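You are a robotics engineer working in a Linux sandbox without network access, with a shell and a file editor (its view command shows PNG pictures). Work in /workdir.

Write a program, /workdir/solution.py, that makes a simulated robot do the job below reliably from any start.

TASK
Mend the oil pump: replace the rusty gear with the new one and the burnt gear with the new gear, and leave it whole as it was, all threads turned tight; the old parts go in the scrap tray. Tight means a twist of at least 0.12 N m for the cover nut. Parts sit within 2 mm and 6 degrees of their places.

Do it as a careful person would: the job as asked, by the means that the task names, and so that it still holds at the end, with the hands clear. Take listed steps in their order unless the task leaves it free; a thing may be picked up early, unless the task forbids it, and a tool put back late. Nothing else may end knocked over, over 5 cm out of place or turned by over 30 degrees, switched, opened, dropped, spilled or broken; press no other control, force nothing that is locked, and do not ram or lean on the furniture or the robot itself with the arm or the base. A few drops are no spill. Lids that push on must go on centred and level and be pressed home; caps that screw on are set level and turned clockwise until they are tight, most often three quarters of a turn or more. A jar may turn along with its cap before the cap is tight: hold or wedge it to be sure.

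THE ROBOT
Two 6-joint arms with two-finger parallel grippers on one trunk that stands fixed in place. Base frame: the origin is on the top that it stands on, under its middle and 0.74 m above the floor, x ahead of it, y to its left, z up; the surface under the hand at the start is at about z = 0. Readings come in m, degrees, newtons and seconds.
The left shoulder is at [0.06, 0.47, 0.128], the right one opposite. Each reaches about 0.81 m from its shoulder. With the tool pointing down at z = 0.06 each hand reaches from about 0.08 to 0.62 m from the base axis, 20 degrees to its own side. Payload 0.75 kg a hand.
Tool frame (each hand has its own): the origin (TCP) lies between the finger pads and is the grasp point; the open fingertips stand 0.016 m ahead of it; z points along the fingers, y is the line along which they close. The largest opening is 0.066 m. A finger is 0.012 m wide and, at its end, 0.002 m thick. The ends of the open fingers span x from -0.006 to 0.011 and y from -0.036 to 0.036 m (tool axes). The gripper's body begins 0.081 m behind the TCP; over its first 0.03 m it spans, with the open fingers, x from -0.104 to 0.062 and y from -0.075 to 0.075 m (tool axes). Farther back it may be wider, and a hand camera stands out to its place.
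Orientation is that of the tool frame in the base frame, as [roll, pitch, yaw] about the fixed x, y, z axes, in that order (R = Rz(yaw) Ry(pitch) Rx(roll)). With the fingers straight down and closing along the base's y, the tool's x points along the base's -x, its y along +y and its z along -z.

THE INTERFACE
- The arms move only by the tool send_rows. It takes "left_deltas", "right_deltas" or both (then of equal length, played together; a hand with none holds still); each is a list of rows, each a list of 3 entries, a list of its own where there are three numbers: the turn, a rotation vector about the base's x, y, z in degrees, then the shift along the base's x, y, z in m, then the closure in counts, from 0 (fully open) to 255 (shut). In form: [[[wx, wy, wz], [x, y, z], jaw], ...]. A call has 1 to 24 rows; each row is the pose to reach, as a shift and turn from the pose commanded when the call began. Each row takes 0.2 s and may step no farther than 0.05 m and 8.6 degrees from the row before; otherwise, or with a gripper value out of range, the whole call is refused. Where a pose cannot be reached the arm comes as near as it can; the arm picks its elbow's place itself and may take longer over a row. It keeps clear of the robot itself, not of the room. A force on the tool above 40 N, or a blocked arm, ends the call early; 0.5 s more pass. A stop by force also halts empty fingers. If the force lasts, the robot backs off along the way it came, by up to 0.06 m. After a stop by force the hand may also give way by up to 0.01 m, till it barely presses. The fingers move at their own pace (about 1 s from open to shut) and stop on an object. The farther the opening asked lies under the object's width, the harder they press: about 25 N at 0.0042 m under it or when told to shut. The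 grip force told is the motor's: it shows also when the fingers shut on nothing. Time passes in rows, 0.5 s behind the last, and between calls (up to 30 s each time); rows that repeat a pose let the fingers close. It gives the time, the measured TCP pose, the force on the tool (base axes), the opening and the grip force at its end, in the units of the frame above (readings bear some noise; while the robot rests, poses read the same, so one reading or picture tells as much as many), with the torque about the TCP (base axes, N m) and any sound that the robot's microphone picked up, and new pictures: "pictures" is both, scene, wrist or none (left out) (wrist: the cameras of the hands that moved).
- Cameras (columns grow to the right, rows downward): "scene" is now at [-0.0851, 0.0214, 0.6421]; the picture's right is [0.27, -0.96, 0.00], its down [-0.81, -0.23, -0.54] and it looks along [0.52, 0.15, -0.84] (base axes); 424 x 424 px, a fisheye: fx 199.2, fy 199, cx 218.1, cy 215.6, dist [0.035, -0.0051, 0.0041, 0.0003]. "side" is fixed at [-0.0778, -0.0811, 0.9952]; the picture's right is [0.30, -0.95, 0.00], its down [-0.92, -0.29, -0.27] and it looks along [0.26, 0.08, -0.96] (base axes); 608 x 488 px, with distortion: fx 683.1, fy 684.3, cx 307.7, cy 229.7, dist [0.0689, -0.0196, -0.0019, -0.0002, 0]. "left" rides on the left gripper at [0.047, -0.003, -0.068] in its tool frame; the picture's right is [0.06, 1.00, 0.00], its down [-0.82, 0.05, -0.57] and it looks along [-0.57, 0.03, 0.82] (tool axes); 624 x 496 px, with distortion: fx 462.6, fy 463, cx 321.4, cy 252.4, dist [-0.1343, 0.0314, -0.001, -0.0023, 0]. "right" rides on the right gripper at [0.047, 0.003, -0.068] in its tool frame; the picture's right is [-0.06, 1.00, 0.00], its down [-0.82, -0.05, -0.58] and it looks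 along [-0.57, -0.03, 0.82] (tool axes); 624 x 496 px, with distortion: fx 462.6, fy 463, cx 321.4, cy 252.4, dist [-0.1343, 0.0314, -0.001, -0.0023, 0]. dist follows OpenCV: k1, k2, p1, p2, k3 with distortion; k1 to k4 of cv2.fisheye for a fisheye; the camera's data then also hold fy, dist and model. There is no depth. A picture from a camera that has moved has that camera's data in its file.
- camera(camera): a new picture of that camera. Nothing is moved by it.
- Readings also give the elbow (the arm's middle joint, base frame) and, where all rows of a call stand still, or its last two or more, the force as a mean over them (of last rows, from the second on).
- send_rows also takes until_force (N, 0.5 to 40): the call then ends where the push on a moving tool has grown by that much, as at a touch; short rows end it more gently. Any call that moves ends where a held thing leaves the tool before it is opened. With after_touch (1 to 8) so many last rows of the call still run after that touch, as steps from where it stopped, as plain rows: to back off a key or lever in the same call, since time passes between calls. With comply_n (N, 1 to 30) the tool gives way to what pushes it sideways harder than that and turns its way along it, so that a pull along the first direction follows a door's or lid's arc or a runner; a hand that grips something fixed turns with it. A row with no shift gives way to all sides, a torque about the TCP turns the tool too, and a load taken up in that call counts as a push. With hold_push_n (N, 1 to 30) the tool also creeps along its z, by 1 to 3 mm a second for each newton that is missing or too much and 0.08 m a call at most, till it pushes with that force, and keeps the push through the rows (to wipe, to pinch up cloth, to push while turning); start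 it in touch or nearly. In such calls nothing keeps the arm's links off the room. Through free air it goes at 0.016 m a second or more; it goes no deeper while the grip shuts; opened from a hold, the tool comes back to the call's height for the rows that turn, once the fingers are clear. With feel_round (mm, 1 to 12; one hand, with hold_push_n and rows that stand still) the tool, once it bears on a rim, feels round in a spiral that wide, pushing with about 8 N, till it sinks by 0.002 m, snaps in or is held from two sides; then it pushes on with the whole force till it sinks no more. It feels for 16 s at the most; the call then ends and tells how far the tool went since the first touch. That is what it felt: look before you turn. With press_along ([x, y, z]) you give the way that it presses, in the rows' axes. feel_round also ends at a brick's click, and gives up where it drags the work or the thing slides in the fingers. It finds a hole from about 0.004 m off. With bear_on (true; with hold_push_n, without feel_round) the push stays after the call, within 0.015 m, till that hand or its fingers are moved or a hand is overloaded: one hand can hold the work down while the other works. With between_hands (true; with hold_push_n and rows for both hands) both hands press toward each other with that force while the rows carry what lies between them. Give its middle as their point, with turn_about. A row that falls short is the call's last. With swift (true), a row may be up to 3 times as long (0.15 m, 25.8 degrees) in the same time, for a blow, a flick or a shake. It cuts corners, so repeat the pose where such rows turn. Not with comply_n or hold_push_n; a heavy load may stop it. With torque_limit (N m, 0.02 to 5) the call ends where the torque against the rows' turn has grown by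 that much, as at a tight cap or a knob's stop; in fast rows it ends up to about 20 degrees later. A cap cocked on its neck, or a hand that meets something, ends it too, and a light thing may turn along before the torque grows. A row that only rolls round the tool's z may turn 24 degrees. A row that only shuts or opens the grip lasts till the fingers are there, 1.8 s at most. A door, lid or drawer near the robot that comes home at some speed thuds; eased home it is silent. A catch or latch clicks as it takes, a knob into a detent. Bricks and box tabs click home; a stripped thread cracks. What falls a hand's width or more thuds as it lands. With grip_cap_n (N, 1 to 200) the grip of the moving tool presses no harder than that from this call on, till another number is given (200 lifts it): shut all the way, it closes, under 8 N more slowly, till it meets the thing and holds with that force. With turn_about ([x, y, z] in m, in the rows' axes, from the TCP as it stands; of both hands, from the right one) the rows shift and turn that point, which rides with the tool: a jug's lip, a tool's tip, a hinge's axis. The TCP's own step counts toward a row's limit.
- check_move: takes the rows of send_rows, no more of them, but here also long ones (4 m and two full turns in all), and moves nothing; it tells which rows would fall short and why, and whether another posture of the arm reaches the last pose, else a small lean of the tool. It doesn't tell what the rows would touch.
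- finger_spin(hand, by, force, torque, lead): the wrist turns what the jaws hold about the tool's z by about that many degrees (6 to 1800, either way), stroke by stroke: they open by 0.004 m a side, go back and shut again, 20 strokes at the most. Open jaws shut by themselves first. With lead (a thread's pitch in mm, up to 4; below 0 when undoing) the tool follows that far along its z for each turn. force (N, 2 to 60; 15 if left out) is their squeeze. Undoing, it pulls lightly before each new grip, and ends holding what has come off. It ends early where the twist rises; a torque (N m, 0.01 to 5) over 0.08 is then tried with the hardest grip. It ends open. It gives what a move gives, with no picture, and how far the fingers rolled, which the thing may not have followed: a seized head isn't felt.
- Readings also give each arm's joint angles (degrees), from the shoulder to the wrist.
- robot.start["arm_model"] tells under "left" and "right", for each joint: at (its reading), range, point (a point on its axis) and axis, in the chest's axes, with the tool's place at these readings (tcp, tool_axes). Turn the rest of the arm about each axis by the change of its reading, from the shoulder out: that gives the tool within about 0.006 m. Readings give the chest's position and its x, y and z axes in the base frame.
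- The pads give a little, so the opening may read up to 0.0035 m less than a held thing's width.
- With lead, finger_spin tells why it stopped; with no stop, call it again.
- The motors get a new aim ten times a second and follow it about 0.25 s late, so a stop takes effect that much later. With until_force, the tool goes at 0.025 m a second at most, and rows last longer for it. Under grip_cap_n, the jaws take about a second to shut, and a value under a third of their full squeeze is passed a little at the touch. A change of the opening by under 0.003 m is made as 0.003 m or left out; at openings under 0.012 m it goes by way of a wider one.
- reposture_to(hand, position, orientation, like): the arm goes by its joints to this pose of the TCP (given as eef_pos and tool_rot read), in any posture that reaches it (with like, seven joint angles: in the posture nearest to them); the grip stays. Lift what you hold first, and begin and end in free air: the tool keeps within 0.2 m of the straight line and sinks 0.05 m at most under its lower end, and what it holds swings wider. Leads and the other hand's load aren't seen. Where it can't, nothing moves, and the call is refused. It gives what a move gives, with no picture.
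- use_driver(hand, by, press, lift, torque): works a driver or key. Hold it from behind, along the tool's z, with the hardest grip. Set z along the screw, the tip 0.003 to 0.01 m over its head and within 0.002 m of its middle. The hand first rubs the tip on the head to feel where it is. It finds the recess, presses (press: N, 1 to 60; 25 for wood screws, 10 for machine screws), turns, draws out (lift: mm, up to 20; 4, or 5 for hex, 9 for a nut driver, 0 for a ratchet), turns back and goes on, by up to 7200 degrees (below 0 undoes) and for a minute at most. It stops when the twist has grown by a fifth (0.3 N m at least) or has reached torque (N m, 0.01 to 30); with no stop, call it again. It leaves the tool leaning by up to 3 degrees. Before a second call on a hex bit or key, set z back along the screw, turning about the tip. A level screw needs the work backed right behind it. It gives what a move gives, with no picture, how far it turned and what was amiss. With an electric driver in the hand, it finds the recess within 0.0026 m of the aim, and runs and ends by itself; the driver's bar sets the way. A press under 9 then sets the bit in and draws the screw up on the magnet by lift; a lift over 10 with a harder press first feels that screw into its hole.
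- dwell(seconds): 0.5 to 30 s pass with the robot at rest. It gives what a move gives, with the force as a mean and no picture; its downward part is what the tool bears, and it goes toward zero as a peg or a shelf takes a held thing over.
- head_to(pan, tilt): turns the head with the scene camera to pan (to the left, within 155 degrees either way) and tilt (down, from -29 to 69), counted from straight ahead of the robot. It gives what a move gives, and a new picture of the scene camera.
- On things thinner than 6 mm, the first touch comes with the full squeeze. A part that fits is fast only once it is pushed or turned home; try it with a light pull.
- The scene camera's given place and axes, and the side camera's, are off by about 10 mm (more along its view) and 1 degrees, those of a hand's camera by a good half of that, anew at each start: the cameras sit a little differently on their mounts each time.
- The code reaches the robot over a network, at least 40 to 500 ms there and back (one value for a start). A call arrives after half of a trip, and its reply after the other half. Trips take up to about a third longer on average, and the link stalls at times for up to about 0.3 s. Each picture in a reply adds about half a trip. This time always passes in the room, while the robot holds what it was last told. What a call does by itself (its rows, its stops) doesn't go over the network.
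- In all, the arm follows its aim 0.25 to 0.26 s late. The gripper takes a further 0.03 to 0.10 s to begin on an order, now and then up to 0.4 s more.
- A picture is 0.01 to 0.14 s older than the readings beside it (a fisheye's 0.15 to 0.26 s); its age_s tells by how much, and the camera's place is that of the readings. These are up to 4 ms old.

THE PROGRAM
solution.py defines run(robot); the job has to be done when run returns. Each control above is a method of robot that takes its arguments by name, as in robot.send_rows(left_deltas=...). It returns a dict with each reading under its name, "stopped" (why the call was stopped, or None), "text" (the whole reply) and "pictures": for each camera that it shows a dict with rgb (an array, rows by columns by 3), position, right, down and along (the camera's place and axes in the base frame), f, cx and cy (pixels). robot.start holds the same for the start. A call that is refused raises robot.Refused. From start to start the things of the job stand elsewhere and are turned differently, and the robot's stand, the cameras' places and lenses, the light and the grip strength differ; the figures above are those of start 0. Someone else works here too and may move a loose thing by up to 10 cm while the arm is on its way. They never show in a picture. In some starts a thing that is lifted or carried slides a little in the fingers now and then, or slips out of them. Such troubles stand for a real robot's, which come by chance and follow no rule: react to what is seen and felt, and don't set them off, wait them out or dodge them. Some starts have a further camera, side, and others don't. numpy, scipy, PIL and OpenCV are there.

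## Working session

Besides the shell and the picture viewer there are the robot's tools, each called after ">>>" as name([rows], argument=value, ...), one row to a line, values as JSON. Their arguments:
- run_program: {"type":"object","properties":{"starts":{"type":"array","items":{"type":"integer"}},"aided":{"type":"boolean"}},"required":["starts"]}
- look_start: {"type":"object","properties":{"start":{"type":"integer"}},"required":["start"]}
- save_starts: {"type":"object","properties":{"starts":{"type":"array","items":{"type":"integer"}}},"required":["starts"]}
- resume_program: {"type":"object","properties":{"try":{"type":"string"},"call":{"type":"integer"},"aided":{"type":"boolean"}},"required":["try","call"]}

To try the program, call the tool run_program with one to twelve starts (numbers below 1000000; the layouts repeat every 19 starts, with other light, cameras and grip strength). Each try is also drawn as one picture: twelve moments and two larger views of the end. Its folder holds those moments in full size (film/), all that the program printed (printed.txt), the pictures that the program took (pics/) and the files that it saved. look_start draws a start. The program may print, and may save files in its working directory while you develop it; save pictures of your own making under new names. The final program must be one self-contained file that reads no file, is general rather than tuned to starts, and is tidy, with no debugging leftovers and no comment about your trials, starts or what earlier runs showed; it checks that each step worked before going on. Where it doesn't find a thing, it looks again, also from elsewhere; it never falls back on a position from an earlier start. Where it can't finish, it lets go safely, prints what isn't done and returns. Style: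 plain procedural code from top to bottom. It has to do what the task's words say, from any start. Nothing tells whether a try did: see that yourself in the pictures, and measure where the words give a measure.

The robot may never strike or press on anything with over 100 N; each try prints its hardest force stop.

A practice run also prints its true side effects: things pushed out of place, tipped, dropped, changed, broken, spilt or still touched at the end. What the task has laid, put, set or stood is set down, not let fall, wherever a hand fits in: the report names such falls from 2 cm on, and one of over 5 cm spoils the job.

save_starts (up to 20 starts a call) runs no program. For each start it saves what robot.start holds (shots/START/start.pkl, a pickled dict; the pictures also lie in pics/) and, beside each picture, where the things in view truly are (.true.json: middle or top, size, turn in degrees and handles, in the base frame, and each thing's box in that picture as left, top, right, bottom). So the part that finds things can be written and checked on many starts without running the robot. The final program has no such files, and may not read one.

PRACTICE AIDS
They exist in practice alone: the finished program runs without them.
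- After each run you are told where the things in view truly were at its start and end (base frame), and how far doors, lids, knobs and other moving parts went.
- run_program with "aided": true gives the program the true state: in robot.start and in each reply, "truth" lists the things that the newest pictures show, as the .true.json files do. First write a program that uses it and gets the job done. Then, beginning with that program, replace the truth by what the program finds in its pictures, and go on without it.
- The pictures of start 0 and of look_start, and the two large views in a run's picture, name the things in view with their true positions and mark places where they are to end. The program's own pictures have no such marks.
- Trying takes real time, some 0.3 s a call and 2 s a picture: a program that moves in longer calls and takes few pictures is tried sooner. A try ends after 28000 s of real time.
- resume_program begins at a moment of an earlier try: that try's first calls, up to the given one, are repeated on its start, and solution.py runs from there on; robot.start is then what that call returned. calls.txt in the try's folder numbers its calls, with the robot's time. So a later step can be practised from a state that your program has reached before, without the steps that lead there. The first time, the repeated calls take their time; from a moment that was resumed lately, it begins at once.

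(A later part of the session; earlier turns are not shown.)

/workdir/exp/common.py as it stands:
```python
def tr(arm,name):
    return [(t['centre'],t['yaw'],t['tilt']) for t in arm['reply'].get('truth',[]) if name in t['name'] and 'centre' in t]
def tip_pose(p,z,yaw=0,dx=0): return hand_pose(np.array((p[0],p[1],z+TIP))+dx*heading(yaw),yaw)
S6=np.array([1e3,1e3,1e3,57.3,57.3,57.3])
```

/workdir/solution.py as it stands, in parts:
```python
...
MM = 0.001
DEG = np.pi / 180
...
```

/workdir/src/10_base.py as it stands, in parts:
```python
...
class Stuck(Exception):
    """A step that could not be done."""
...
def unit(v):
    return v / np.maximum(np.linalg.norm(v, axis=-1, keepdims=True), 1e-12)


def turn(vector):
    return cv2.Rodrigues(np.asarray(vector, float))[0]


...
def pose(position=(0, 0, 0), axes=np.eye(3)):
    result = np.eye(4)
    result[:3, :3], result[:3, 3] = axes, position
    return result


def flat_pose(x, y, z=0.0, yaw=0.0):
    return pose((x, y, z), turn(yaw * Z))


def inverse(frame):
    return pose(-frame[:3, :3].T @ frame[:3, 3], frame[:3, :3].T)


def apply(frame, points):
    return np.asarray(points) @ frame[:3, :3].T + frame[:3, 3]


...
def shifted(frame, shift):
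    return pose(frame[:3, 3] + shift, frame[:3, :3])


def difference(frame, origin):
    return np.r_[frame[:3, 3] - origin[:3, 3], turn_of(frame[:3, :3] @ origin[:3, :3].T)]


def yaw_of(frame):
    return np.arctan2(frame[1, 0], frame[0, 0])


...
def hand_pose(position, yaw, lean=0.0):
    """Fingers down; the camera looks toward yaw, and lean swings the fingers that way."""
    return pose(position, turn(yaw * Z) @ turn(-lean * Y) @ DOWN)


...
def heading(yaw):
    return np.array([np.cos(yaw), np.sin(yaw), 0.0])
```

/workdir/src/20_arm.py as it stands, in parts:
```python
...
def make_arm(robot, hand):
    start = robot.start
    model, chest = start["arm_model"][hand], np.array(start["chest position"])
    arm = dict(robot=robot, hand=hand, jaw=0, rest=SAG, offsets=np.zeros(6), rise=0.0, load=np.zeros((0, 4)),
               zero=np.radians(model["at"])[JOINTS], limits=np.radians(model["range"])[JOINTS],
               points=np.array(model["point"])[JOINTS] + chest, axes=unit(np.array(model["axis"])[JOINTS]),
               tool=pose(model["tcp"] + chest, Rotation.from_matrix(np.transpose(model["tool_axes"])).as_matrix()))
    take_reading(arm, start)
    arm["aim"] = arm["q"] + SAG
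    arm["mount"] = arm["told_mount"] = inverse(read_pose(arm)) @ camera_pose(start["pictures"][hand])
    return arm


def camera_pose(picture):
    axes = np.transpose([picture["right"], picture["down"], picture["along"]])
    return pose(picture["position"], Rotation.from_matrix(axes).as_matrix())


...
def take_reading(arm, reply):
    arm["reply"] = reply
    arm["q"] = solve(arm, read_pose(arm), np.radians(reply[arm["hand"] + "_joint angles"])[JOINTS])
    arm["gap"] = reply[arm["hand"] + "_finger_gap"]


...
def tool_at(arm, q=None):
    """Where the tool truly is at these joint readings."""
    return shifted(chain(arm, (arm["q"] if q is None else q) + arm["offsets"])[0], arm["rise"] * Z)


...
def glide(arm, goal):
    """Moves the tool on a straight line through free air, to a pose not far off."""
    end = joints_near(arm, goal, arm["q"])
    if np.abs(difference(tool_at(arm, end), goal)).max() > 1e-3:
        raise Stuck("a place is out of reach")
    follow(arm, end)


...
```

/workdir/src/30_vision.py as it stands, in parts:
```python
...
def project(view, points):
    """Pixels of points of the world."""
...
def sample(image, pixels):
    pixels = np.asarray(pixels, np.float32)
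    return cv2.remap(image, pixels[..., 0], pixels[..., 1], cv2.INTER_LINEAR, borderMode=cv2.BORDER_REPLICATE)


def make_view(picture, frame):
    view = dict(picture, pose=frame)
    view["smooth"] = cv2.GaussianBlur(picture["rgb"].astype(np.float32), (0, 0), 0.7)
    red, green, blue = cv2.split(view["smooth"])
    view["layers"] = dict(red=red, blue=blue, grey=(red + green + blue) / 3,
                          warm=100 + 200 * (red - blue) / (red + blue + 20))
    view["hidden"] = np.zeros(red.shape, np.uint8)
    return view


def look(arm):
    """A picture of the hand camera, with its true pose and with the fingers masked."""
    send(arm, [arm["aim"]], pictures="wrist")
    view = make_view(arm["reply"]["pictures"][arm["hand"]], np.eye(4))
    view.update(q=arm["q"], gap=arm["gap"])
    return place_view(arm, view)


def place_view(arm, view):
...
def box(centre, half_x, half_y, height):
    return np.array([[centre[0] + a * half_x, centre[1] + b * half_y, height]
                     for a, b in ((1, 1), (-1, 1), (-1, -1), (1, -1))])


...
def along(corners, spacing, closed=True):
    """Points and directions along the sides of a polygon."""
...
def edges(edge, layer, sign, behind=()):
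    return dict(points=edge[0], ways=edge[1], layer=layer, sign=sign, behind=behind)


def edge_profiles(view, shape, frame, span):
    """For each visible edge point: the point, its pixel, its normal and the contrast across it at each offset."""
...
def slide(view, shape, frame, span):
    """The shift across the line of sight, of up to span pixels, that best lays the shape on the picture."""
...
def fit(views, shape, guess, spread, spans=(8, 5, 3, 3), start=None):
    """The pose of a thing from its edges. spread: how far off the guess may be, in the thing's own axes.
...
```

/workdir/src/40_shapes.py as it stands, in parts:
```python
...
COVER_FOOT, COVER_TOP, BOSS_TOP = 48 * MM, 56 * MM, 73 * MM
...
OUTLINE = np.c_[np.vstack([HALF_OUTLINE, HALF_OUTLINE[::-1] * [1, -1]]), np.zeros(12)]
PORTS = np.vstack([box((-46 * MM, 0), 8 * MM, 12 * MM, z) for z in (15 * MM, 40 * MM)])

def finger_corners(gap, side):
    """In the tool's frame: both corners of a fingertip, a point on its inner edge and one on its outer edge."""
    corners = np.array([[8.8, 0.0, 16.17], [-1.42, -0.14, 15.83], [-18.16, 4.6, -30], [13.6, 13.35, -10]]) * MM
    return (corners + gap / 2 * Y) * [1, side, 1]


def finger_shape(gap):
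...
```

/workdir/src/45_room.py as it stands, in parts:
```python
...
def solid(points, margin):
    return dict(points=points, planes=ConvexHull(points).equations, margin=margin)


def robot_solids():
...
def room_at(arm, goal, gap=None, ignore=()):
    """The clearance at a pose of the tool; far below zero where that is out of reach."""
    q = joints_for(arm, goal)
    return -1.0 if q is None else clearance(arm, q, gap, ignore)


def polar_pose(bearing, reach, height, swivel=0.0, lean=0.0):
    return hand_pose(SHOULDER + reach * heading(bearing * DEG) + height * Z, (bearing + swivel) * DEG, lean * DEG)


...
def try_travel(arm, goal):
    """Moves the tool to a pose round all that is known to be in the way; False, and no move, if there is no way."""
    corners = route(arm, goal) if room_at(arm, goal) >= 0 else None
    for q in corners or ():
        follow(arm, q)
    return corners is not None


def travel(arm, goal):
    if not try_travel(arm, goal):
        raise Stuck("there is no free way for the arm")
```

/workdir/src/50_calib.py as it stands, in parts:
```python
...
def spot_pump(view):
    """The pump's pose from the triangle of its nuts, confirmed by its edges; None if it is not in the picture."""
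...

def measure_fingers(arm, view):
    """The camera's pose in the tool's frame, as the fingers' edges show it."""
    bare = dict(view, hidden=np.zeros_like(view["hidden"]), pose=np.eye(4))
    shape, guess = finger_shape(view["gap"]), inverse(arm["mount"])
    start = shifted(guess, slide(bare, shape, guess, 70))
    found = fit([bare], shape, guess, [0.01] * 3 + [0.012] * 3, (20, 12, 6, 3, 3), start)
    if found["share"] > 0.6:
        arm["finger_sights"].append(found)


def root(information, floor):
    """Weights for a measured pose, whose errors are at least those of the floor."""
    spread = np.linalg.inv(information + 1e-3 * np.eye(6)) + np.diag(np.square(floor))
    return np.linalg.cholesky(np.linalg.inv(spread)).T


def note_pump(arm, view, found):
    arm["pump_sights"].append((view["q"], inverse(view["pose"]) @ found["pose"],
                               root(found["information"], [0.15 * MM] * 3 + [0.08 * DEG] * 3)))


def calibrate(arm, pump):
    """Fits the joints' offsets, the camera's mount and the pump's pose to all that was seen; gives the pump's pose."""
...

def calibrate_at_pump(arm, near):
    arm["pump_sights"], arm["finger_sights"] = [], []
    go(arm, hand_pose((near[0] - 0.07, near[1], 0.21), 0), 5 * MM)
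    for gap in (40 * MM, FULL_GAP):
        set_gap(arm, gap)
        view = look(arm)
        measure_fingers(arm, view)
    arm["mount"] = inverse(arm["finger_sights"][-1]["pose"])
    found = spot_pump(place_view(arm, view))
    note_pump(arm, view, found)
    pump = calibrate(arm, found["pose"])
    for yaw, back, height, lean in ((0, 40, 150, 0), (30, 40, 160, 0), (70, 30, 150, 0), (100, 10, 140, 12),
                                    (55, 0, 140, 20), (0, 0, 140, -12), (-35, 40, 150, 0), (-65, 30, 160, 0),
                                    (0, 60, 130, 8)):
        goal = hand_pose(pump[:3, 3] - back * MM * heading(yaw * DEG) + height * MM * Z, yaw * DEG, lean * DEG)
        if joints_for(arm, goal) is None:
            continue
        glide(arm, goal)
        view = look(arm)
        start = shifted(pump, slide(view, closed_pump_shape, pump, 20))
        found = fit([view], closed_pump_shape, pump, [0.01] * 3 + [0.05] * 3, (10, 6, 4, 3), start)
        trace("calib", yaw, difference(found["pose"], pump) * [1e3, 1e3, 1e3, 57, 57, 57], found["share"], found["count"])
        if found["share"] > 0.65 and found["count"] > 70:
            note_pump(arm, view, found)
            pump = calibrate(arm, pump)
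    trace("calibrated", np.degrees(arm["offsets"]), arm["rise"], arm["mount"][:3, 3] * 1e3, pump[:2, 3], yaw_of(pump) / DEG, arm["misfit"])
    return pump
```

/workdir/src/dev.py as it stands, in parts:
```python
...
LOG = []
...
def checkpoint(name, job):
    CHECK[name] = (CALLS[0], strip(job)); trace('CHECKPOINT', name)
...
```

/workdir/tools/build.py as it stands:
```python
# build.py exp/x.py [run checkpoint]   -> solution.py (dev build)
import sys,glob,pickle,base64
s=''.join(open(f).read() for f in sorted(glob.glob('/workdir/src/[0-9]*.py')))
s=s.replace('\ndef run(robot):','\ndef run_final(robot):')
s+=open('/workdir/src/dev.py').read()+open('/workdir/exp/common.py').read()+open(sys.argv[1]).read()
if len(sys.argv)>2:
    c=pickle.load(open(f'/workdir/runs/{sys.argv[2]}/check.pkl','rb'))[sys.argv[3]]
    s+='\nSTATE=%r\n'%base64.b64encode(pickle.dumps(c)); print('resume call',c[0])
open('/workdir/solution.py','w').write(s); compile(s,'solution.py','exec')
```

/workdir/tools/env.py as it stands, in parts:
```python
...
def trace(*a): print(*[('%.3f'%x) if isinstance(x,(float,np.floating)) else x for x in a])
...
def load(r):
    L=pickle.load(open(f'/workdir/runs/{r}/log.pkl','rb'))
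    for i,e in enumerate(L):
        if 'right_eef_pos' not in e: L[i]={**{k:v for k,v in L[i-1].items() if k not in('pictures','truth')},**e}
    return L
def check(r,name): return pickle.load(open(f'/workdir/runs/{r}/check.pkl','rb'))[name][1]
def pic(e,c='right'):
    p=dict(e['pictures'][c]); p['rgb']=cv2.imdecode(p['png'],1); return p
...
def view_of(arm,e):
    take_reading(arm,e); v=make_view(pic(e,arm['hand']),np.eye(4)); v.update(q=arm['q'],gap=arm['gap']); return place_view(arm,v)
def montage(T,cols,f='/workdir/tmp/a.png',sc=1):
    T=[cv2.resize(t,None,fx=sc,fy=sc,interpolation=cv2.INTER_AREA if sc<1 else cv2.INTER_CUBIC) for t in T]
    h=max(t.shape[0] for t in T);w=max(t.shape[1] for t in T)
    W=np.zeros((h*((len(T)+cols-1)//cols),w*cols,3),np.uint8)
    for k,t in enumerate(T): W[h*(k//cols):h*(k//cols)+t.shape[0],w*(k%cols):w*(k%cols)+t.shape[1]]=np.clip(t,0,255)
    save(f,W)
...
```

```bash
cd /workdir && python3 - <<'E'
s=open('src/30_vision.py').read()
s=s.replace('''warm=100 + 200 * (red - blue) / (red + blue + 20))''','''white=view["smooth"].min(2),
                          warm=100 + 200 * (red - blue) / (red + blue + 20))''')
open('src/30_vision.py','w').write(s)
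s=open('src/40_shapes.py').read()
s=s.replace('''

def finger_corners''','''LEAFLET_FACE = np.array([[0, 210, 0], [0, -210, 0], [124, -210, 265], [124, 210, 265]]) * MM
LEAFLET = np.vstack([LEAFLET_FACE, LEAFLET_FACE[:2] + 193 * MM * X])


def finger_corners''',1)
s+='''def leaflet_shape(eye):
    """The leaflet, with its frame in the middle of its front foot and x toward its back."""
    return [edges(along(LEAFLET_FACE, 12 * MM), "white", 1)]


'''
open('src/40_shapes.py','w').write(s)
s=open('src/50_calib.py').read()
a=s.index('def measure_fingers'); b=s.index('def root(')
s=s[:a]+'''def measure_fingers(arm, views):
    """Notes the tool's pose before the camera, from the fingers' edges in the mean of pictures with one opening."""
    bare = make_view(dict(views[0], rgb=np.mean([view["rgb"] for view in views], 0)), np.eye(4))
    shape, guess = finger_shape(views[0]["gap"]), inverse(arm["mount"])
    best, contrast = None, 0.0
    for depth in np.arange(-15, 16, 3) * MM:
        start = shifted(guess, depth * Z)
        start = shifted(start, slide(bare, shape, start, 70))
        found = fit([bare], shape, guess, [0.01] * 3 + [0.012] * 3, (10, 6, 3, 3), start)
        steps = edge_profiles(bare, shape, found["pose"], 1)[3]
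        if found["share"] > 0.85 and steps.max(1).mean() > contrast:
            best, contrast = found, steps.max(1).mean()
    if best is not None:
        arm["finger_sights"].append(best)
    return best is not None


'''+s[b:]
a=s.index('def calibrate_at_pump')
s=s[:a]+'''def calibrate_at_pump(arm, pump):
    """Looks at the pump from many sides, which tells the arm's errors and the pump's true pose."""
    views = []
    for yaw, back, height, lean in ((-60, 10, 150, 0), (-30, 30, 140, 0), (0, 0, 140, -14), (0, 50, 130, 8), (30, 30, 160, 0),
                                    (55, 0, 140, 18), (70, 30, 140, 0), (100, 10, 140, 12), (130, 0, 140, 0), (180, 10, 140, 0)):
        goal = hand_pose(pump[:3, 3] - back * MM * heading(yaw * DEG) + height * MM * Z, yaw * DEG, lean * DEG)
        if room_at(arm, goal) < ROOMY or not try_travel(arm, goal):
            continue
        views.append(look(arm))
        start = shifted(pump, slide(views[-1], closed_pump_shape, pump, 30))
        found = fit(views[-1:], closed_pump_shape, pump, [0.01] * 3 + [0.05] * 3, (10, 6, 4, 3), start)
        trace("calib", yaw, difference(found["pose"], pump) * [1e3, 1e3, 1e3, 57, 57, 57], found["share"], found["count"])
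        if found["share"] > 0.65 and found["count"] > 70:
            note_pump(arm, views[-1], found)
            pump = calibrate(arm, pump)
    trace("calibrated", np.degrees(arm["offsets"]), arm["rise"], arm["mount"][:3, 3] * 1e3, pump[:2, 3], yaw_of(pump) / DEG, arm["misfit"])
    if len(arm["pump_sights"]) < 4:
        raise Stuck("the pump could not be measured")
    return pump, views


'''
open('src/50_calib.py','w').write(s)
s=open('src/20_arm.py').read()
s=s.replace("load=np.zeros((0, 4)),\n","load=np.zeros((0, 4)),\n               room=robot_solids(), pump_sights=[], finger_sights=[],\n")
open('src/20_arm.py','w').write(s)
E
cat > src/55_survey.py <<'E'
# ---------------------------------------------------------------- finding the things on the bench

LOOKOUTS = ((-5, 0.18, -15), (-5, 0.34, -15), (20, 0.34, -15), (25, 0.18, -15), (45, 0.32, -15), (60, 0.18, -15),
            (95, 0.18, -15), (88, 0.33, -15), (66, 0.34, -15), (75, 0.48, 5))        # bearing, reach, lean


def tuck(arm):
    """Draws a hand straight back from whatever stands ahead, then to its own side."""
    side, (_, y, z) = np.sign(arm["points"][0, 1]), tool_at(arm)[:3, 3]
    glide(arm, hand_pose((0.24, y + 0.03 * side, np.clip(z, 0.235, 0.28)), 0))
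    glide(arm, hand_pose((0.26, 0.47 * side, 0.24), 0))


def spot_leaflet(view):
    """The leaflet's pose from its white outline; None if it is not in the picture."""
    rim = along(LEAFLET_FACE, 35 * MM)[0]
    outward = unit(rim - LEAFLET_FACE.mean(0))
    places = np.mgrid[0.2:0.7:0.01, -0.35:0.35:0.01, 0:1].reshape(3, -1).T
    best = (0.0, None)
    for yaw in np.arange(-32, 33, 4) * DEG:
        inside, outside = (sample(view["layers"]["white"], project(view, places[:, None] + (rim + step * outward) @ turn(yaw * Z).T))
                           for step in (-8 * MM, 14 * MM))
        scores = np.clip((inside - outside) / (inside + outside + 10), -0.2, 0.2).mean(1)
        best = max(best, (scores.max(), flat_pose(*places[scores.argmax()], yaw)), key=lambda entry: entry[0])
    if best[0] < 0.1:
        return None
    found = fit([view], leaflet_shape, best[1], [0.02, 0.02, 0.01, 0.02, 0.02, 0.1], (6, 4, 3))
    trace("leaflet", best[0], found["share"])
    return flat_pose(*found["pose"][:2, 3], 0, yaw_of(found["pose"]))


def find_leaflet(robot):
    for pan, tilt in ((-5, 50), (15, 60), (-25, 60)):
        picture = robot.head_to(pan=pan, tilt=tilt)["pictures"]["scene"]
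        leaflet = spot_leaflet(make_view(picture, camera_pose(picture)))
        if leaflet is not None:
            return leaflet
    return None


def survey(arm):
    """Pictures of the whole bench within reach."""
    views = []
    for bearing, reach, lean in LOOKOUTS:
        goals = (polar_pose(bearing, reach - back, 0.22, 0, lean) for back in (0, 0.04, 0.08))
        if any(room_at(arm, goal) > 15 * MM and try_travel(arm, goal) for goal in goals):
            views.append(look(arm))
    return views


def note_pump_bulk(arm, pump):
    body = np.vstack([OUTLINE, OUTLINE + BOSS_TOP * Z, PORTS])
    arm["room"]["pump"] = solid(apply(pump, body), 2 * MM)
    arm["room"]["plate"] = solid(apply(pump, np.vstack([box((0, 0), 70 * MM, 85 * MM, z) for z in (0, 15 * MM)])), 2 * MM)


E
cat > tmp/t6.py <<'E'
exec(open('/workdir/tools/env.py').read())
import json,time
def truth(s):
    seen={}
    for f in sorted(glob.glob(f'/workdir/shots/{s}/pics/*.true.json')):
        for t in json.load(open(f))['things']:
            if 'centre' in t: seen[(t['name'],tuple(t['centre']))]=t
    return list(seen.values())
tr=trace
for s in range(0,38,2):
    p=pickle.load(open(f'/workdir/shots/{s}/start.pkl','rb'))['pictures']['scene']
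    t=[t for t in truth(s) if t['name']=='leaflet'][0]; yaw=(t['yaw']+90)*DEG
    lf=flat_pose(*(np.array(t['centre'])-0.0965*heading(yaw))[:2],0,yaw); t0=time.time()
    f=spot_leaflet(make_view(p,camera_pose(p)))
    print(s,None if f is None else (difference(f,lf)*[1e3,1e3,1e3,57,57,57])[[0,1,5]],'%.1f'%(time.time()-t0))
E
python3 tmp/t6.py | paste - - 
```

```text
leaflet 0.146 0.695	0 [-13.18   0.24   0.59] 0.6
leaflet 0.103 0.593	2 [ 15.   -13.4   -0.04] 0.6
leaflet 0.142 0.695	4 [-16.05  12.65  -0.44] 0.6
leaflet 0.147 0.712	6 [12.68  5.48  0.53] 0.6
leaflet 0.166 0.780	8 [ 0.6  -9.85  4.04] 0.6
leaflet 0.110 0.542	10 [-14.11   6.14  -0.9 ] 0.5
leaflet 0.142 0.729	12 [15.41 -8.88 -0.36] 0.6
14 None 0.6	leaflet 0.139 0.686
16 [-1.58 -6.17 -0.53] 0.6	leaflet 0.149 0.610
18 [-10.83 -15.32   1.09] 0.6	leaflet 0.132 0.610
20 [ 2.55 -3.01  0.12] 0.6	leaflet 0.149 0.661
22 [3.46 0.19 0.13] 0.6	leaflet 0.134 0.653
24 [ 0.62  8.75 -1.  ] 0.6	leaflet 0.149 0.619
26 [-7.32  4.92  0.51] 0.6	leaflet 0.108 0.347
28 [ 33.44  -6.01 -12.93] 0.6	leaflet 0.158 0.695
30 [ 2.02 11.17 -0.83] 0.6	leaflet 0.142 0.695
32 [-22.87  14.03   0.22] 0.5	leaflet 0.154 0.703
34 [-12.41  -5.48  -0.15] 0.5	leaflet 0.119 0.653
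36 [ 5.03  8.5  -1.33] 0.6	
```

```bash
cd /workdir && cat > exp/e10.py <<'E'
def main(robot):
    arm=make_arm(robot,'right'); left=make_arm(robot,'left')
    tuck(left); take_reading(arm,left['reply']); tuck(arm)
    leaflet=find_leaflet(robot); arm['room']['leaflet']=solid(apply(leaflet,LEAFLET),25*MM)
    T=LOG[-1]['truth']
    views=survey(arm)
    ok=measure_fingers(arm,views); arm['mount']=inverse(arm['finger_sights'][-1]['pose'])
    sights=[(spot_pump(place_view(arm,v)),v) for v in views]; sights=[s for s in sights if s[0]]
    trace('sights',len(views),[(round(s[0]['share'],2),s[0]['count']) for s in sights])
    for f,v in sights: note_pump(arm,v,f)
    pump=calibrate(arm,sights[0][0]['pose']); note_pump_bulk(arm,pump)
    f=fit([place_view(arm,v) for v in views],leaflet_shape,leaflet,[.02,.02,1e-4,1e-4,1e-4,.05],(40,25,15,8,5,3)); trace('leaf',f['share'],f['count'],difference(f['pose'],leaflet)*S6)
    arm['room']['leaflet']=solid(apply(f['pose'],LEAFLET),12*MM)
    pump,more=calibrate_at_pump(arm,pump); note_pump_bulk(arm,pump)
    job=dict(arm=arm,pump=pump,leaflet=leaflet,truth=T); checkpoint('cal',job)
    c=np.array([t for t in T if t['name']=='pump cover'][0]['centre'])-[0.006,0,0]
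    fix=pump@inverse(flat_pose(c[0],c[1]))
    for t in T:
        if t['name']!='new gear': continue
        g=apply(fix,t['centre']); g[2]=0; a0=np.arctan2(*(g-SHOULDER)[1::-1]); n=0
        for dy,back,h,lean in ((0,10,100,0),(-70,10,100,0),(70,10,100,0),(140,10,100,0),(-130,10,100,0),(35,0,100,-15),(-35,0,100,-15)):
            y=a0+dy*DEG; goal=hand_pose(g-back*MM*heading(y)+h*MM*Z,y,lean*DEG)
            if n<(5 if t['tilt']>5 else 2) and try_travel(arm,goal): look(arm); n+=1
        trace('gear',g,t['tilt'],t['yaw'],n)
    travel(arm,polar_pose(0,0.2,0.24))
E
python3 tools/build.py exp/e10.py
```

```text
(no output)
```

>>> run_program(starts=[0,6,8,12,14], aided=true)

```text
start 0: the program ran to its end; ended at 98 s after 55 calls; force stops 0; side effects: none; picture: runs/017_start0/film.png
truly, at the start (base frame, m): new gear middle [0.151, -0.031, 0.026], turned 170.0 degrees; new gear middle [0.433, -0.229, 0.02], turned 92.0 degrees; pump cover middle [0.286, -0.02, 0.061], turned -90.0 degrees; cover nut middle [0.25, 0.027, 0.063], turned -90.0 degrees; cover nut middle [0.25, -0.067, 0.063], turned -90.0 degrees; cover nut middle [0.322, -0.02, 0.063], turned -90.0 degrees; scrap tray top [0.248, 0.192, 0.004], turned -53.0 degrees; leaflet middle [0.513, 0.06, 0.133], turned -95.0 degrees; gear rack middle [0.344, -0.24, 0.01], turned -90.0 degrees; scrap tray middle [0.248, 0.192, 0.014], turned -53.0 degrees; spanner middle [0.55, -0.42, 0.004], turned -30.0 degrees
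truly, at the end (base frame, m): new gear middle [0.151, -0.031, 0.026], turned 170.0 degrees; new gear middle [0.433, -0.229, 0.02], turned 92.0 degrees; pump cover middle [0.286, -0.02, 0.061], turned -90.0 degrees; cover nut middle [0.25, 0.027, 0.063], turned -90.0 degrees; cover nut middle [0.25, -0.067, 0.063], turned -90.0 degrees; cover nut middle [0.322, -0.02, 0.063], turned -90.0 degrees; scrap tray top [0.248, 0.192, 0.004], turned -53.0 degrees; gear rack middle [0.344, -0.24, 0.01], turned -90.0 degrees; scrap tray middle [0.248, 0.192, 0.014], turned -53.0 degrees; spanner middle [0.55, -0.42, 0.004], turned -30.0 degrees
[5|5] leaflet 0.160 0.771
[25|25] sights 10 [(0.95, 183)]
[25|25] leaf 0.328 20 [ 0.17  5.67 -0.   -0.    0.    3.59]
[27|27] calib -60 [-0.09 -1.02 -0.58 -0.49  0.6  -0.14] 0.938 166
[29|29] calib -30 [ 0.11  0.31 -0.11 -0.09  0.01  0.13] 0.949 204
[31|31] calib 0 [-0.17 -0.46 -0.87 -0.06  0.04 -0.07] 0.960 217
[33|33] calib 0 [ 0.32  0.4   0.3   0.23 -0.15  0.14] 0.856 173
[35|35] calib 30 [ 0.35 -0.04  0.02  0.12 -0.01  0.02] 0.947 215
[37|37] calib 55 [-0.76 -0.19 -0.69  0.12  0.21  0.23] 0.900 108
[39|39] calib 70 [-0.4   0.22 -0.44  0.08  0.04  0.07] 0.942 180
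[41|41] calib 100 [ 0.12  0.04 -0.73  0.09 -0.17 -0.16] 0.903 130
[43|43] calib 130 [ 0.03  0.62 -0.1   0.26  0.02  0.01] 0.897 148
[45|45] calib 180 [-0.54  0.06 -0.33  0.11  0.22 -0.01] 0.934 113
[45|45] calibrated [ 0.   -0.04  0.64  0.78 -0.19  0.01] -0.000 [ 49.25   0.31 -70.42] [ 0.28 -0.02] 0.723 1.100
[45|45] CHECKPOINT cal
[49|49] gear [ 0.15 -0.03  0.  ] 0 170.000 2
[54|54] gear [ 0.43 -0.23  0.  ] 128 92.000 2

start 6: the program ran to its end; ended at 85 s after 55 calls; force stops 0; side effects: none; picture: runs/017_start6/film.png
truly, at the start (base frame, m): new gear middle [0.079, -0.203, 0.026], turned -137.0 degrees; new gear middle [0.267, -0.335, 0.026], turned -165.0 degrees; pump cover middle [0.136, -0.07, 0.061], turned -90.0 degrees; cover nut middle [0.1, -0.023, 0.063], turned -90.0 degrees; cover nut middle [0.1, -0.117, 0.063], turned -90.0 degrees; cover nut middle [0.172, -0.07, 0.063], turned -90.0 degrees; scrap tray top [0.106, 0.203, 0.004], turned -100.0 degrees; spanner middle [0.4, -0.47, 0.004], turned -30.0 degrees; gear rack middle [0.195, -0.29, 0.01], turned -90.0 degrees; leaflet middle [0.366, -0.044, 0.133], turned -88.0 degrees; scrap tray middle [0.106, 0.203, 0.014], turned -100.0 degrees
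truly, at the end (base frame, m): new gear middle [0.079, -0.203, 0.026], turned -137.0 degrees; new gear middle [0.267, -0.335, 0.026], turned -165.0 degrees; pump cover middle [0.136, -0.07, 0.061], turned -90.0 degrees; cover nut middle [0.1, -0.023, 0.063], turned -90.0 degrees; cover nut middle [0.1, -0.117, 0.063], turned -90.0 degrees; cover nut middle [0.172, -0.07, 0.063], turned -90.0 degrees; scrap tray top [0.106, 0.203, 0.004], turned -100.0 degrees; spanner middle [0.4, -0.47, 0.004], turned -30.0 degrees; gear rack middle [0.195, -0.29, 0.01], turned -90.0 degrees; scrap tray middle [0.106, 0.203, 0.014], turned -100.0 degrees
[5|5] leaflet 0.152 0.729
[25|25] sights 10 [(0.98, 217)]
[25|25] leaf 0.508 90 [-10.84  -9.06   0.01   0.     0.    -1.27]
[27|27] calib -60 [-1.98 -0.61 -1.02 -0.28  0.65 -0.12] 0.904 170
[29|29] calib -30 [ 0.26  0.54 -0.06  0.12  0.07  0.13] 0.946 191
[31|31] calib 0 [-1.48 -0.61 -0.55 -0.01  0.04 -0.1 ] 0.949 206
[33|33] calib 0 [ 0.47  0.57  0.21  0.13 -0.05  0.01] 0.828 169
[35|35] calib 30 [-0.05 -0.14 -0.05  0.11  0.15 -0.01] 0.887 196
[37|37] calib 55 [-0.68  0.33  0.01  0.14  0.53  0.1 ] 0.815 97
[39|39] calib 70 [-0.26 -0.16 -0.26  0.13  0.2   0.05] 0.903 176
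[41|41] calib 100 [-0.03 -0.33 -0.29 -0.02 -0.03  0.05] 0.879 123
[43|43] calib 130 [ 0.01  0.11 -0.24  0.06  0.03  0.01] 0.898 149
[45|45] calib 180 [ 0.06 -0.06 -0.33  0.    0.23  0.02] 0.913 105
[45|45] calibrated [ 0.    0.48 -0.24 -2.09  1.76  0.15] -0.000 [ 52.11  -3.43 -72.12] [ 0.13 -0.07] -0.410 1.068
[45|45] CHECKPOINT cal
[49|49] gear [ 0.08 -0.2   0.  ] 0 -137.000 2
[54|54] gear [ 0.26 -0.34  0.  ] 0 -165.000 2

start 8: the program ran to its end; ended at 112 s after 55 calls; force stops 0; side effects: none; picture: runs/017_start8/film.png
truly, at the start (base frame, m): new gear middle [0.078, -0.342, 0.026], turned -149.0 degrees; new gear middle [0.16, -0.298, 0.026], turned 150.0 degrees; pump cover middle [0.186, -0.07, 0.061], turned -90.0 degrees; cover nut middle [0.15, -0.023, 0.063], turned -90.0 degrees; cover nut middle [0.15, -0.117, 0.063], turned -90.0 degrees; cover nut middle [0.222, -0.07, 0.063], turned -90.0 degrees; scrap tray top [0.198, 0.153, 0.004], turned -104.0 degrees; spanner middle [0.45, -0.47, 0.004], turned -30.0 degrees; gear rack middle [0.245, -0.29, 0.01], turned -90.0 degrees; leaflet middle [0.431, -0.17, 0.133], turned -97.0 degrees; scrap tray middle [0.198, 0.153, 0.014], turned -104.0 degrees
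truly, at the end (base frame, m): new gear middle [0.078, -0.342, 0.026], turned -149.0 degrees; new gear middle [0.16, -0.298, 0.026], turned 150.0 degrees; pump cover middle [0.186, -0.07, 0.061], turned -90.0 degrees; cover nut middle [0.15, -0.023, 0.063], turned -90.0 degrees; cover nut middle [0.15, -0.117, 0.063], turned -90.0 degrees; cover nut middle [0.222, -0.07, 0.063], turned -90.0 degrees; scrap tray top [0.198, 0.153, 0.004], turned -104.0 degrees; gear rack middle [0.245, -0.29, 0.01], turned -90.0 degrees; spanner middle [0.45, -0.47, 0.004], turned -30.0 degrees; leaflet middle [0.431, -0.17, 0.133], turned -97.0 degrees; scrap tray middle [0.198, 0.153, 0.014], turned -104.0 degrees
[5|5] leaflet 0.158 0.703
[24|24] sights 9 [(0.92, 122), (0.97, 190)]
[24|24] leaf 0.564 88 [-7.26  7.93  0.02  0.   -0.    0.84]
[26|26] calib -60 [-0.8  -0.5  -1.1  -0.42  0.37 -0.07] 0.957 179
[28|28] calib -30 [ 0.24  0.3  -0.09  0.03 -0.14  0.08] 0.952 220
[30|30] calib 0 [-0.58 -0.54 -0.68 -0.13  0.12 -0.07] 0.978 219
[32|32] calib 0 [ 0.64  0.46 -0.2   0.13 -0.08  0.11] 0.888 190
[34|34] calib 30 [ 0.18 -0.07  0.    0.02  0.05 -0.04] 0.958 204
[36|36] calib 55 [-0.7  -0.29  0.07 -0.14  0.2   0.1 ] 0.910 111
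[38|38] calib 70 [-0.33  0.08 -0.08 -0.03  0.1   0.  ] 0.973 181
[40|40] calib 100 [ 0.27  0.41 -0.22  0.12 -0.08 -0.05] 0.962 152
[42|42] calib 130 [-0.09  0.03 -0.08  0.   -0.08 -0.03] 0.910 152
[44|44] calib 180 [-0.48  0.03 -0.27 -0.    0.08  0.09] 0.932 109
[44|44] calibrated [ 0.   -0.03  0.14  1.35 -2.34 -0.46] -0.000 [ 51.28   5.38 -71.8 ] [ 0.18 -0.07] 0.542 0.954
[44|44] CHECKPOINT cal
[50|50] gear [ 0.09 -0.34  0.  ] 0 -149.000 2
[54|54] gear [ 0.17 -0.3   0.  ] 0 150.000 2

start 12: the program ran to its end; ended at 122 s after 64 calls; force stops 0; side effects: none; picture: runs/017_start12/film.png
truly, at the start (base frame, m): new gear middle [0.226, -0.318, 0.023], turned 83.0 degrees; new gear middle [0.104, -0.035, 0.026], turned -123.0 degrees; pump cover middle [0.236, -0.02, 0.061], turned -90.0 degrees; cover nut middle [0.2, 0.027, 0.063], turned -90.0 degrees; cover nut middle [0.2, -0.067, 0.063], turned -90.0 degrees; cover nut middle [0.272, -0.02, 0.063], turned -90.0 degrees; scrap tray top [0.142, 0.17, 0.004], turned -73.0 degrees; gear rack middle [0.295, -0.262, 0.01], turned -106.0 degrees; leaflet middle [0.472, 0.101, 0.133], turned -82.0 degrees; scrap tray middle [0.142, 0.17, 0.014], turned -73.0 degrees; spanner middle [0.5, -0.42, 0.004], turned -30.0 degrees
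truly, at the end (base frame, m): new gear middle [0.226, -0.318, 0.023], turned 83.0 degrees; new gear middle [0.104, -0.035, 0.026], turned -123.0 degrees; pump cover middle [0.236, -0.02, 0.061], turned -90.0 degrees; cover nut middle [0.2, 0.027, 0.063], turned -90.0 degrees; cover nut middle [0.2, -0.067, 0.063], turned -90.0 degrees; cover nut middle [0.272, -0.02, 0.063], turned -90.0 degrees; scrap tray top [0.142, 0.17, 0.004], turned -73.0 degrees; gear rack middle [0.295, -0.262, 0.01], turned -106.0 degrees; spanner middle [0.5, -0.42, 0.004], turned -30.0 degrees; scrap tray middle [0.142, 0.17, 0.014], turned -73.0 degrees
[5|5] leaflet 0.143 0.712
[25|25] sights 10 [(0.94, 215)]
[25|25] leaf 0.320 24 [-9.53 -0.88 -0.   -0.    0.    1.36]
[27|27] calib -60 [-5.05  1.57 -1.15  0.02  0.55  0.03] 0.944 167
[29|29] calib -30 [ 0.31 -0.16 -0.56 -0.1  -0.01 -0.  ] 0.956 196
[31|31] calib 0 [ 0.33  0.28  0.04 -0.03 -0.06 -0.18] 0.960 192
[33|33] calib 0 [ 0.33 -0.1  -0.53  0.03 -0.2   0.03] 0.836 168
[35|35] calib 30 [-0.12  0.18  0.2  -0.08  0.04  0.02] 0.948 201
[37|37] calib 55 [-0.23  0.01 -0.03 -0.12  0.01 -0.03] 0.891 98
[39|39] calib 70 [ 0.04 -0.05  0.23 -0.09  0.06 -0.11] 0.913 178
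[41|41] calib 100 [ 0.05  0.38 -0.25 -0.06 -0.26 -0.05] 0.904 123
[43|43] calib 130 [-0.21  0.16 -0.04  0.03 -0.14  0.03] 0.880 139
[45|45] calib 180 [-0.27  0.25 -0.15 -0.08  0.38  0.03] 0.912 103
[45|45] calibrated [ 0.   -0.22  0.22 -0.09 -0.53 -1.4 ] -0.000 [ 42.21   4.1  -60.79] [ 0.23 -0.02] -0.037 0.820
[45|45] CHECKPOINT cal
[57|57] gear [ 0.23 -0.32  0.  ] 39 83.000 5
[63|63] gear [ 0.1  -0.03  0.  ] 0 -123.000 2

start 14: the program ran to its end; ended at 115 s after 61 calls; force stops 0; side effects: none; picture: runs/017_start14/film.png
truly, at the start (base frame, m): new gear middle [0.108, -0.198, 0.02], turned -103.0 degrees; new gear middle [0.338, -0.268, 0.026], turned -116.0 degrees; pump cover middle [0.236, -0.07, 0.061], turned -90.0 degrees; cover nut middle [0.2, -0.023, 0.063], turned -90.0 degrees; cover nut middle [0.2, -0.117, 0.063], turned -90.0 degrees; cover nut middle [0.272, -0.07, 0.063], turned -90.0 degrees; scrap tray top [0.275, 0.179, 0.004], turned -63.0 degrees; leaflet middle [0.5, -0.056, 0.133], turned -92.0 degrees; scrap tray middle [0.275, 0.179, 0.014], turned -63.0 degrees; gear rack middle [0.168, -0.282, 0.01], turned -99.0 degrees; spanner middle [0.5, -0.47, 0.004], turned -30.0 degrees
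truly, at the end (base frame, m): new gear middle [0.108, -0.198, 0.02], turned -103.0 degrees; new gear middle [0.268, -0.261, 0.021], turned -102.0 degrees; pump cover middle [0.236, -0.07, 0.061], turned -90.0 degrees; cover nut middle [0.2, -0.023, 0.063], turned -90.0 degrees; cover nut middle [0.2, -0.117, 0.063], turned -90.0 degrees; cover nut middle [0.272, -0.07, 0.063], turned -90.0 degrees; scrap tray top [0.275, 0.179, 0.004], turned -63.0 degrees; gear rack middle [0.168, -0.282, 0.01], turned -99.0 degrees; spanner middle [0.5, -0.47, 0.004], turned -30.0 degrees; scrap tray middle [0.275, 0.179, 0.014], turned -63.0 degrees
[5|5] leaflet 0.119 0.669
[25|25] sights 10 [(0.98, 132), (0.98, 236)]
[25|25] leaf 0.874 97 [ 9.32 -1.51  0.02 -0.    0.    1.81]
[27|27] calib -60 [-0.36 -0.43 -0.85 -0.29  0.3  -0.03] 0.965 192
[29|29] calib -30 [ 0.4  -0.25 -0.4  -0.05  0.04 -0.09] 0.940 203
[31|31] calib 0 [ 0.09 -0.01 -0.25 -0.01  0.16 -0.03] 0.967 204
[33|33] calib 0 [ 0.49 -0.48 -0.33 -0.15 -0.16 -0.04] 0.891 179
[35|35] calib 30 [-0.03 -0.23 -0.02 -0.09 -0.01 -0.08] 0.976 201
[37|37] calib 55 [ 0.2  -0.18  0.36 -0.29 -0.03  0.08] 0.905 105
[39|39] calib 70 [ 0.05  0.07 -0.23 -0.1  -0.02  0.01] 0.973 177
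[41|41] calib 100 [-0.03  0.01  0.06 -0.19 -0.16 -0.15] 0.948 146
[43|43] calib 130 [-0.1  -0.15 -0.09 -0.13 -0.19  0.05] 0.892 148
[45|45] calib 180 [-0.01 -0.08 -0.19 -0.04  0.19  0.04] 0.905 105
[45|45] calibrated [ 0.    0.22 -0.18 -1.26 -2.09 -0.3 ] 0.001 [ 46.24   8.18 -66.34] [ 0.24 -0.07] -0.484 0.823
[45|45] CHECKPOINT cal
[56|56] gear [ 0.12 -0.2   0.  ] 90 -103.000 5
[60|60] gear [ 0.35 -0.27  0.  ] 0 -116.000 2
```

```bash
cd /workdir && cat > tmp/t7.py <<'E'
exec(open('/workdir/tools/env.py').read())
T=[]
for r in ('017_start12','017_start14'):
    L=load(r)
    for i in range(46,len(L)):
        if 'right' in L[i]['pictures']:
            im=pic(L[i])['rgb'].copy(); cv2.putText(im,r[-2:]+' %d'%i,(5,480),0,0.9,(255,255,0),2); T.append(im)
    if r.endswith('14'):
        for i,e in enumerate(L):
            g=[(t['centre'],t['tilt']) for t in e.get('truth',[]) if t['name']=='new gear' and t['centre'][0]>0.2]
            if g and e['pictures']: print(i,g,e['right_eef_pos'])
montage(T,5,sc=0.5)
E
python3 tmp/t7.py
```

```text
0 [([0.338, -0.268, 0.026], 0)] [0.3402, -0.2418, 0.2371]
5 [([0.338, -0.268, 0.026], 0)] [0.2561, -0.4691, 0.2401]
7 [([0.338, -0.268, 0.026], 0)] [0.2422, -0.4856, 0.2182]
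9 [([0.338, -0.268, 0.026], 0)] [0.398, -0.5005, 0.217]
11 [([0.338, -0.268, 0.026], 0)] [0.3423, -0.367, 0.2211]
13 [([0.338, -0.268, 0.026], 0)] [0.2247, -0.3949, 0.223]
15 [([0.338, -0.268, 0.026], 0)] [0.2884, -0.2438, 0.2161]
17 [([0.338, -0.268, 0.026], 0)] [0.1507, -0.3151, 0.2224]
19 [([0.338, -0.268, 0.026], 0)] [0.0451, -0.2953, 0.2154]
21 [([0.338, -0.268, 0.026], 0)] [0.071, -0.1398, 0.2167]
23 [([0.338, -0.268, 0.026], 0)] [0.1995, -0.1599, 0.2197]
25 [([0.338, -0.268, 0.026], 0)] [0.1839, -0.0049, 0.2208]
27 [([0.338, -0.268, 0.026], 0)] [0.2287, -0.0671, 0.1512]
29 [([0.338, -0.268, 0.026], 0)] [0.2103, -0.0622, 0.1415]
31 [([0.338, -0.268, 0.026], 0)] [0.2308, -0.0783, 0.1401]
33 [([0.338, -0.268, 0.026], 0)] [0.1847, -0.0776, 0.1296]
35 [([0.338, -0.268, 0.026], 0)] [0.2061, -0.0947, 0.1594]
37 [([0.338, -0.268, 0.026], 0)] [0.2356, -0.0767, 0.1403]
39 [([0.338, -0.268, 0.026], 0)] [0.2237, -0.1068, 0.1385]
41 [([0.338, -0.268, 0.026], 0)] [0.2353, -0.0839, 0.1406]
43 [([0.338, -0.268, 0.026], 0)] [0.2341, -0.0794, 0.1397]
45 [([0.338, -0.268, 0.026], 0)] [0.244, -0.0773, 0.1409]
47 [([0.338, -0.268, 0.026], 0)] [0.1115, -0.2117, 0.104]
49 [([0.338, -0.268, 0.026], 0)] [0.1014, -0.2096, 0.0968]
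51 [([0.338, -0.268, 0.026], 0)] [0.1202, -0.2084, 0.1027]
53 [([0.338, -0.268, 0.026], 0)] [0.1192, -0.2011, 0.0986]
56 [([0.338, -0.268, 0.026], 0)] [0.1063, -0.1959, 0.0991]
58 [([0.268, -0.261, 0.021], 87)] [0.329, -0.2754, 0.0998]
60 [([0.268, -0.261, 0.021], 87)] [0.3318, -0.266, 0.0989]
```

View /workdir/tmp/a.png

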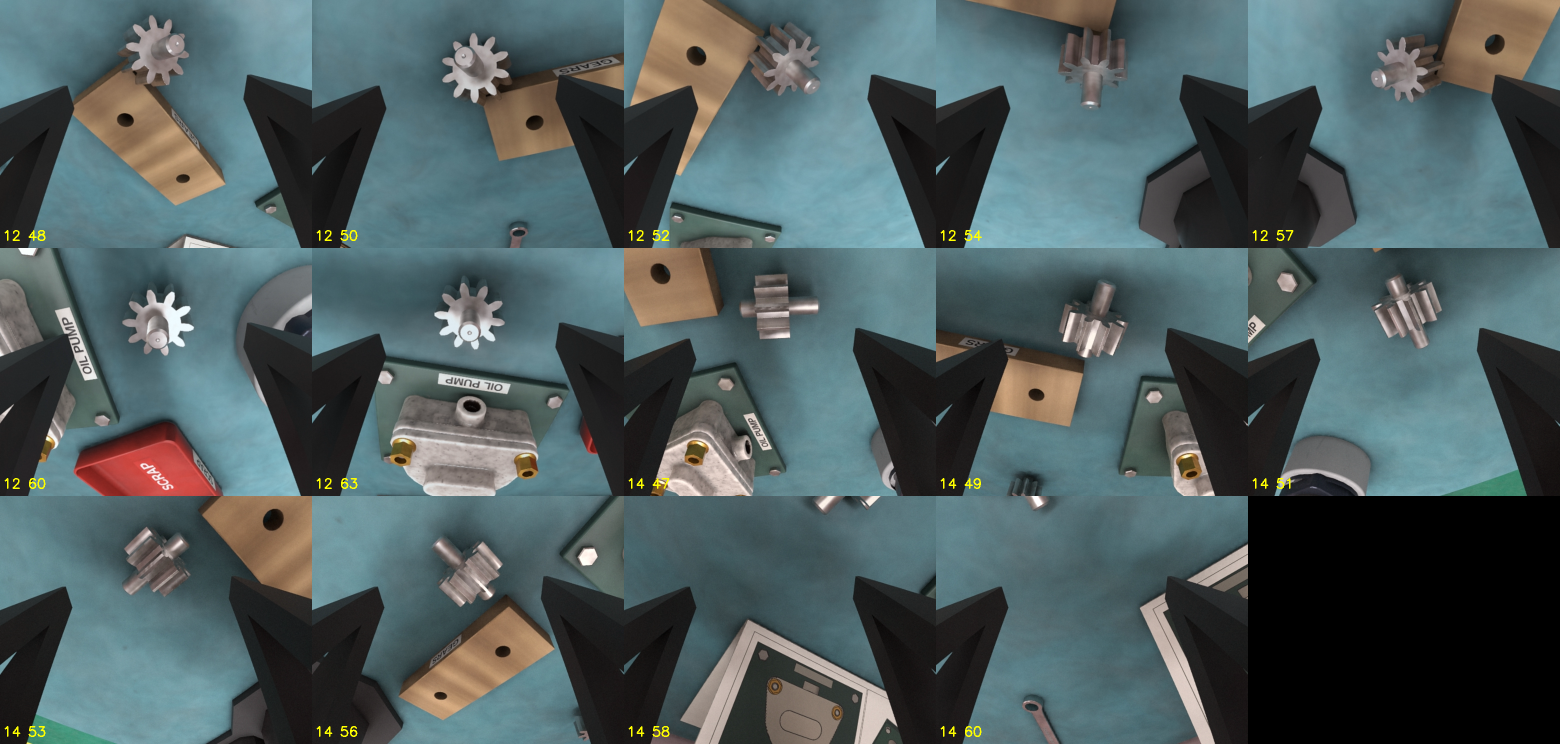

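```bash
cd /workdir
cat > tmp/t8.py <<'E'
exec(open('/workdir/tools/env.py').read())
T=[]
for r in ('017_start0','017_start6','017_start8','017_start12','017_start14'):
    L=load(r); job=check(r,'cal'); arm=job['arm']
    V=[view_of(arm,L[i]) for i in range(6,46) if 'right' in L[i]['pictures']]
    cells=np.mgrid[0.65:-0.05:-0.002,0.35:-0.65:-0.002,0.02:0.021].transpose(1,2,3,0)[:,:,0]
    S=[];W=[]
    for v in V:
        px=project(v,cells); ok=(px>2).all(-1)&(px<[621,493]).all(-1)&(sample(v['hidden'],px)==0)&(apply(inverse(v['pose']),cells)[...,2]>0.6*np.linalg.norm(cells-v['pose'][:3,3],axis=-1))
        ok&=(v['pose'][2,3]>0.5*np.linalg.norm(cells-v['pose'][:3,3],axis=-1))
        s=sample(v['smooth'],px); s[~ok]=np.nan; S.append(s); W.append(ok)
    import warnings; warnings.simplefilter('ignore')
    M=np.nan_to_num(np.nanmedian(S,0)); T.append(M)
    u=np.log((M[...,0]+5)/(M[...,1]+5)); w=np.log((M[...,2]+5)/(M[...,1]+5)); seen=np.sum(W,0)>0
    m=seen&(u<-0.25); print(r,np.percentile(u[m],[5,50,95]),np.percentile(w[m],[5,50,95]))
    if r[-2:] in ('t0',): U=np.dstack([128+200*u,128+0*u,128+200*w]); 
T.append(U)
montage(T,3)
E
python3 tmp/t8.py
```

```text
017_start0 [-0.31 -0.27 -0.25] [0.04 0.05 0.06]
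017_start6 [-0.38 -0.33 -0.27] [0.07 0.09 0.1 ]
017_start8 [-0.31 -0.28 -0.25] [0.01 0.02 0.03]
017_start12 [-0.35 -0.31 -0.27] [0.05 0.06 0.07]
017_start14 [-0.33 -0.29 -0.26] [0.04 0.05 0.06]
```

View /workdir/tmp/a.png

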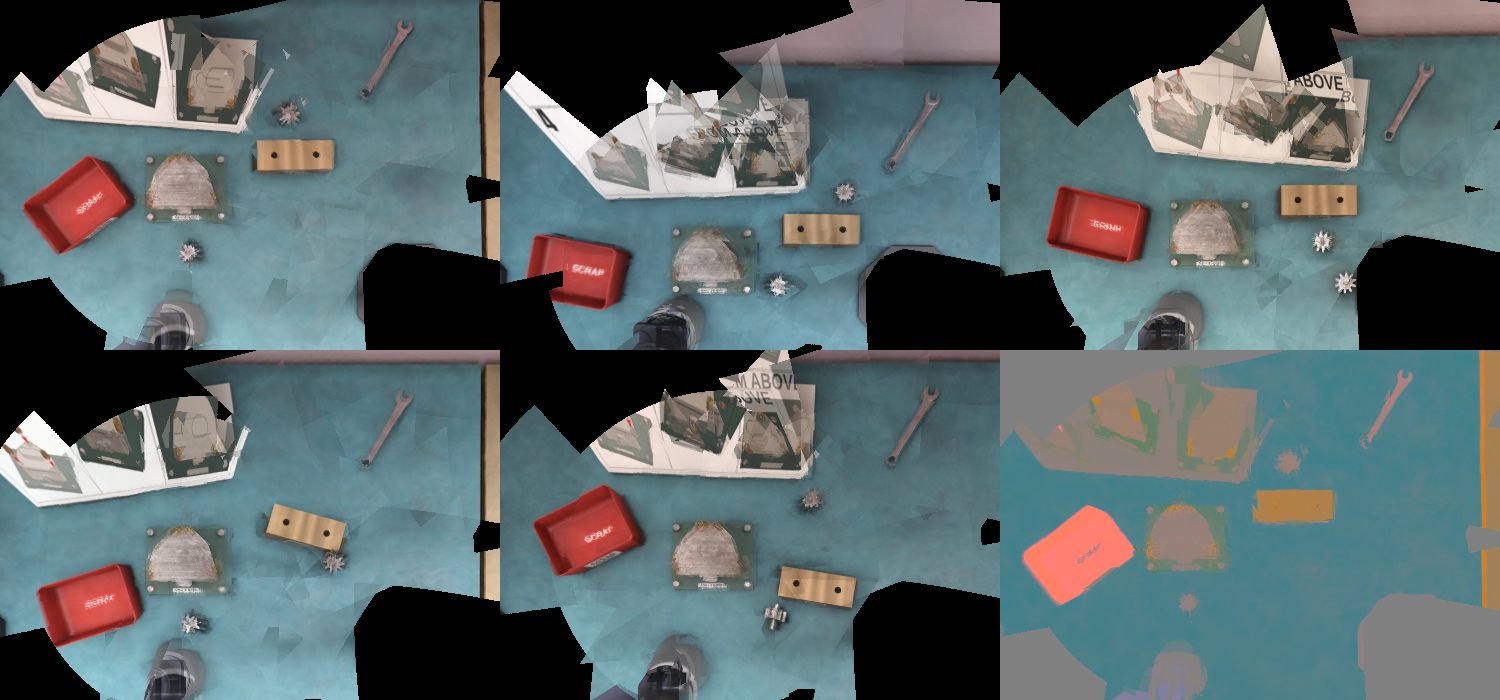

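```bash
cd /workdir && cat > tmp/t9.py <<'E'
exec(open('/workdir/tools/env.py').read())
T=[]
for r,idx in (('017_start0',(47,52,54)),('017_start6',(47,52,54)),('017_start8',(48,52)),('017_start12',(48,52,54)),('017_start14',(47,49,53,56))):
    L=load(r)
    for i in idx:
        while 'right' not in L[i]['pictures']: i+=1
        im=pic(L[i])['rgb'][10:250,200:440]; s=cv2.GaussianBlur(im.astype(np.float32),(0,0),1.0)+5
        u=np.log(s[...,0]/s[...,1]); u-=np.percentile(u,35)
        T+=[im,np.dstack([60+600*u]*3)]
montage(T,6)
E
python3 tmp/t9.py
```

```text
(no output)
```

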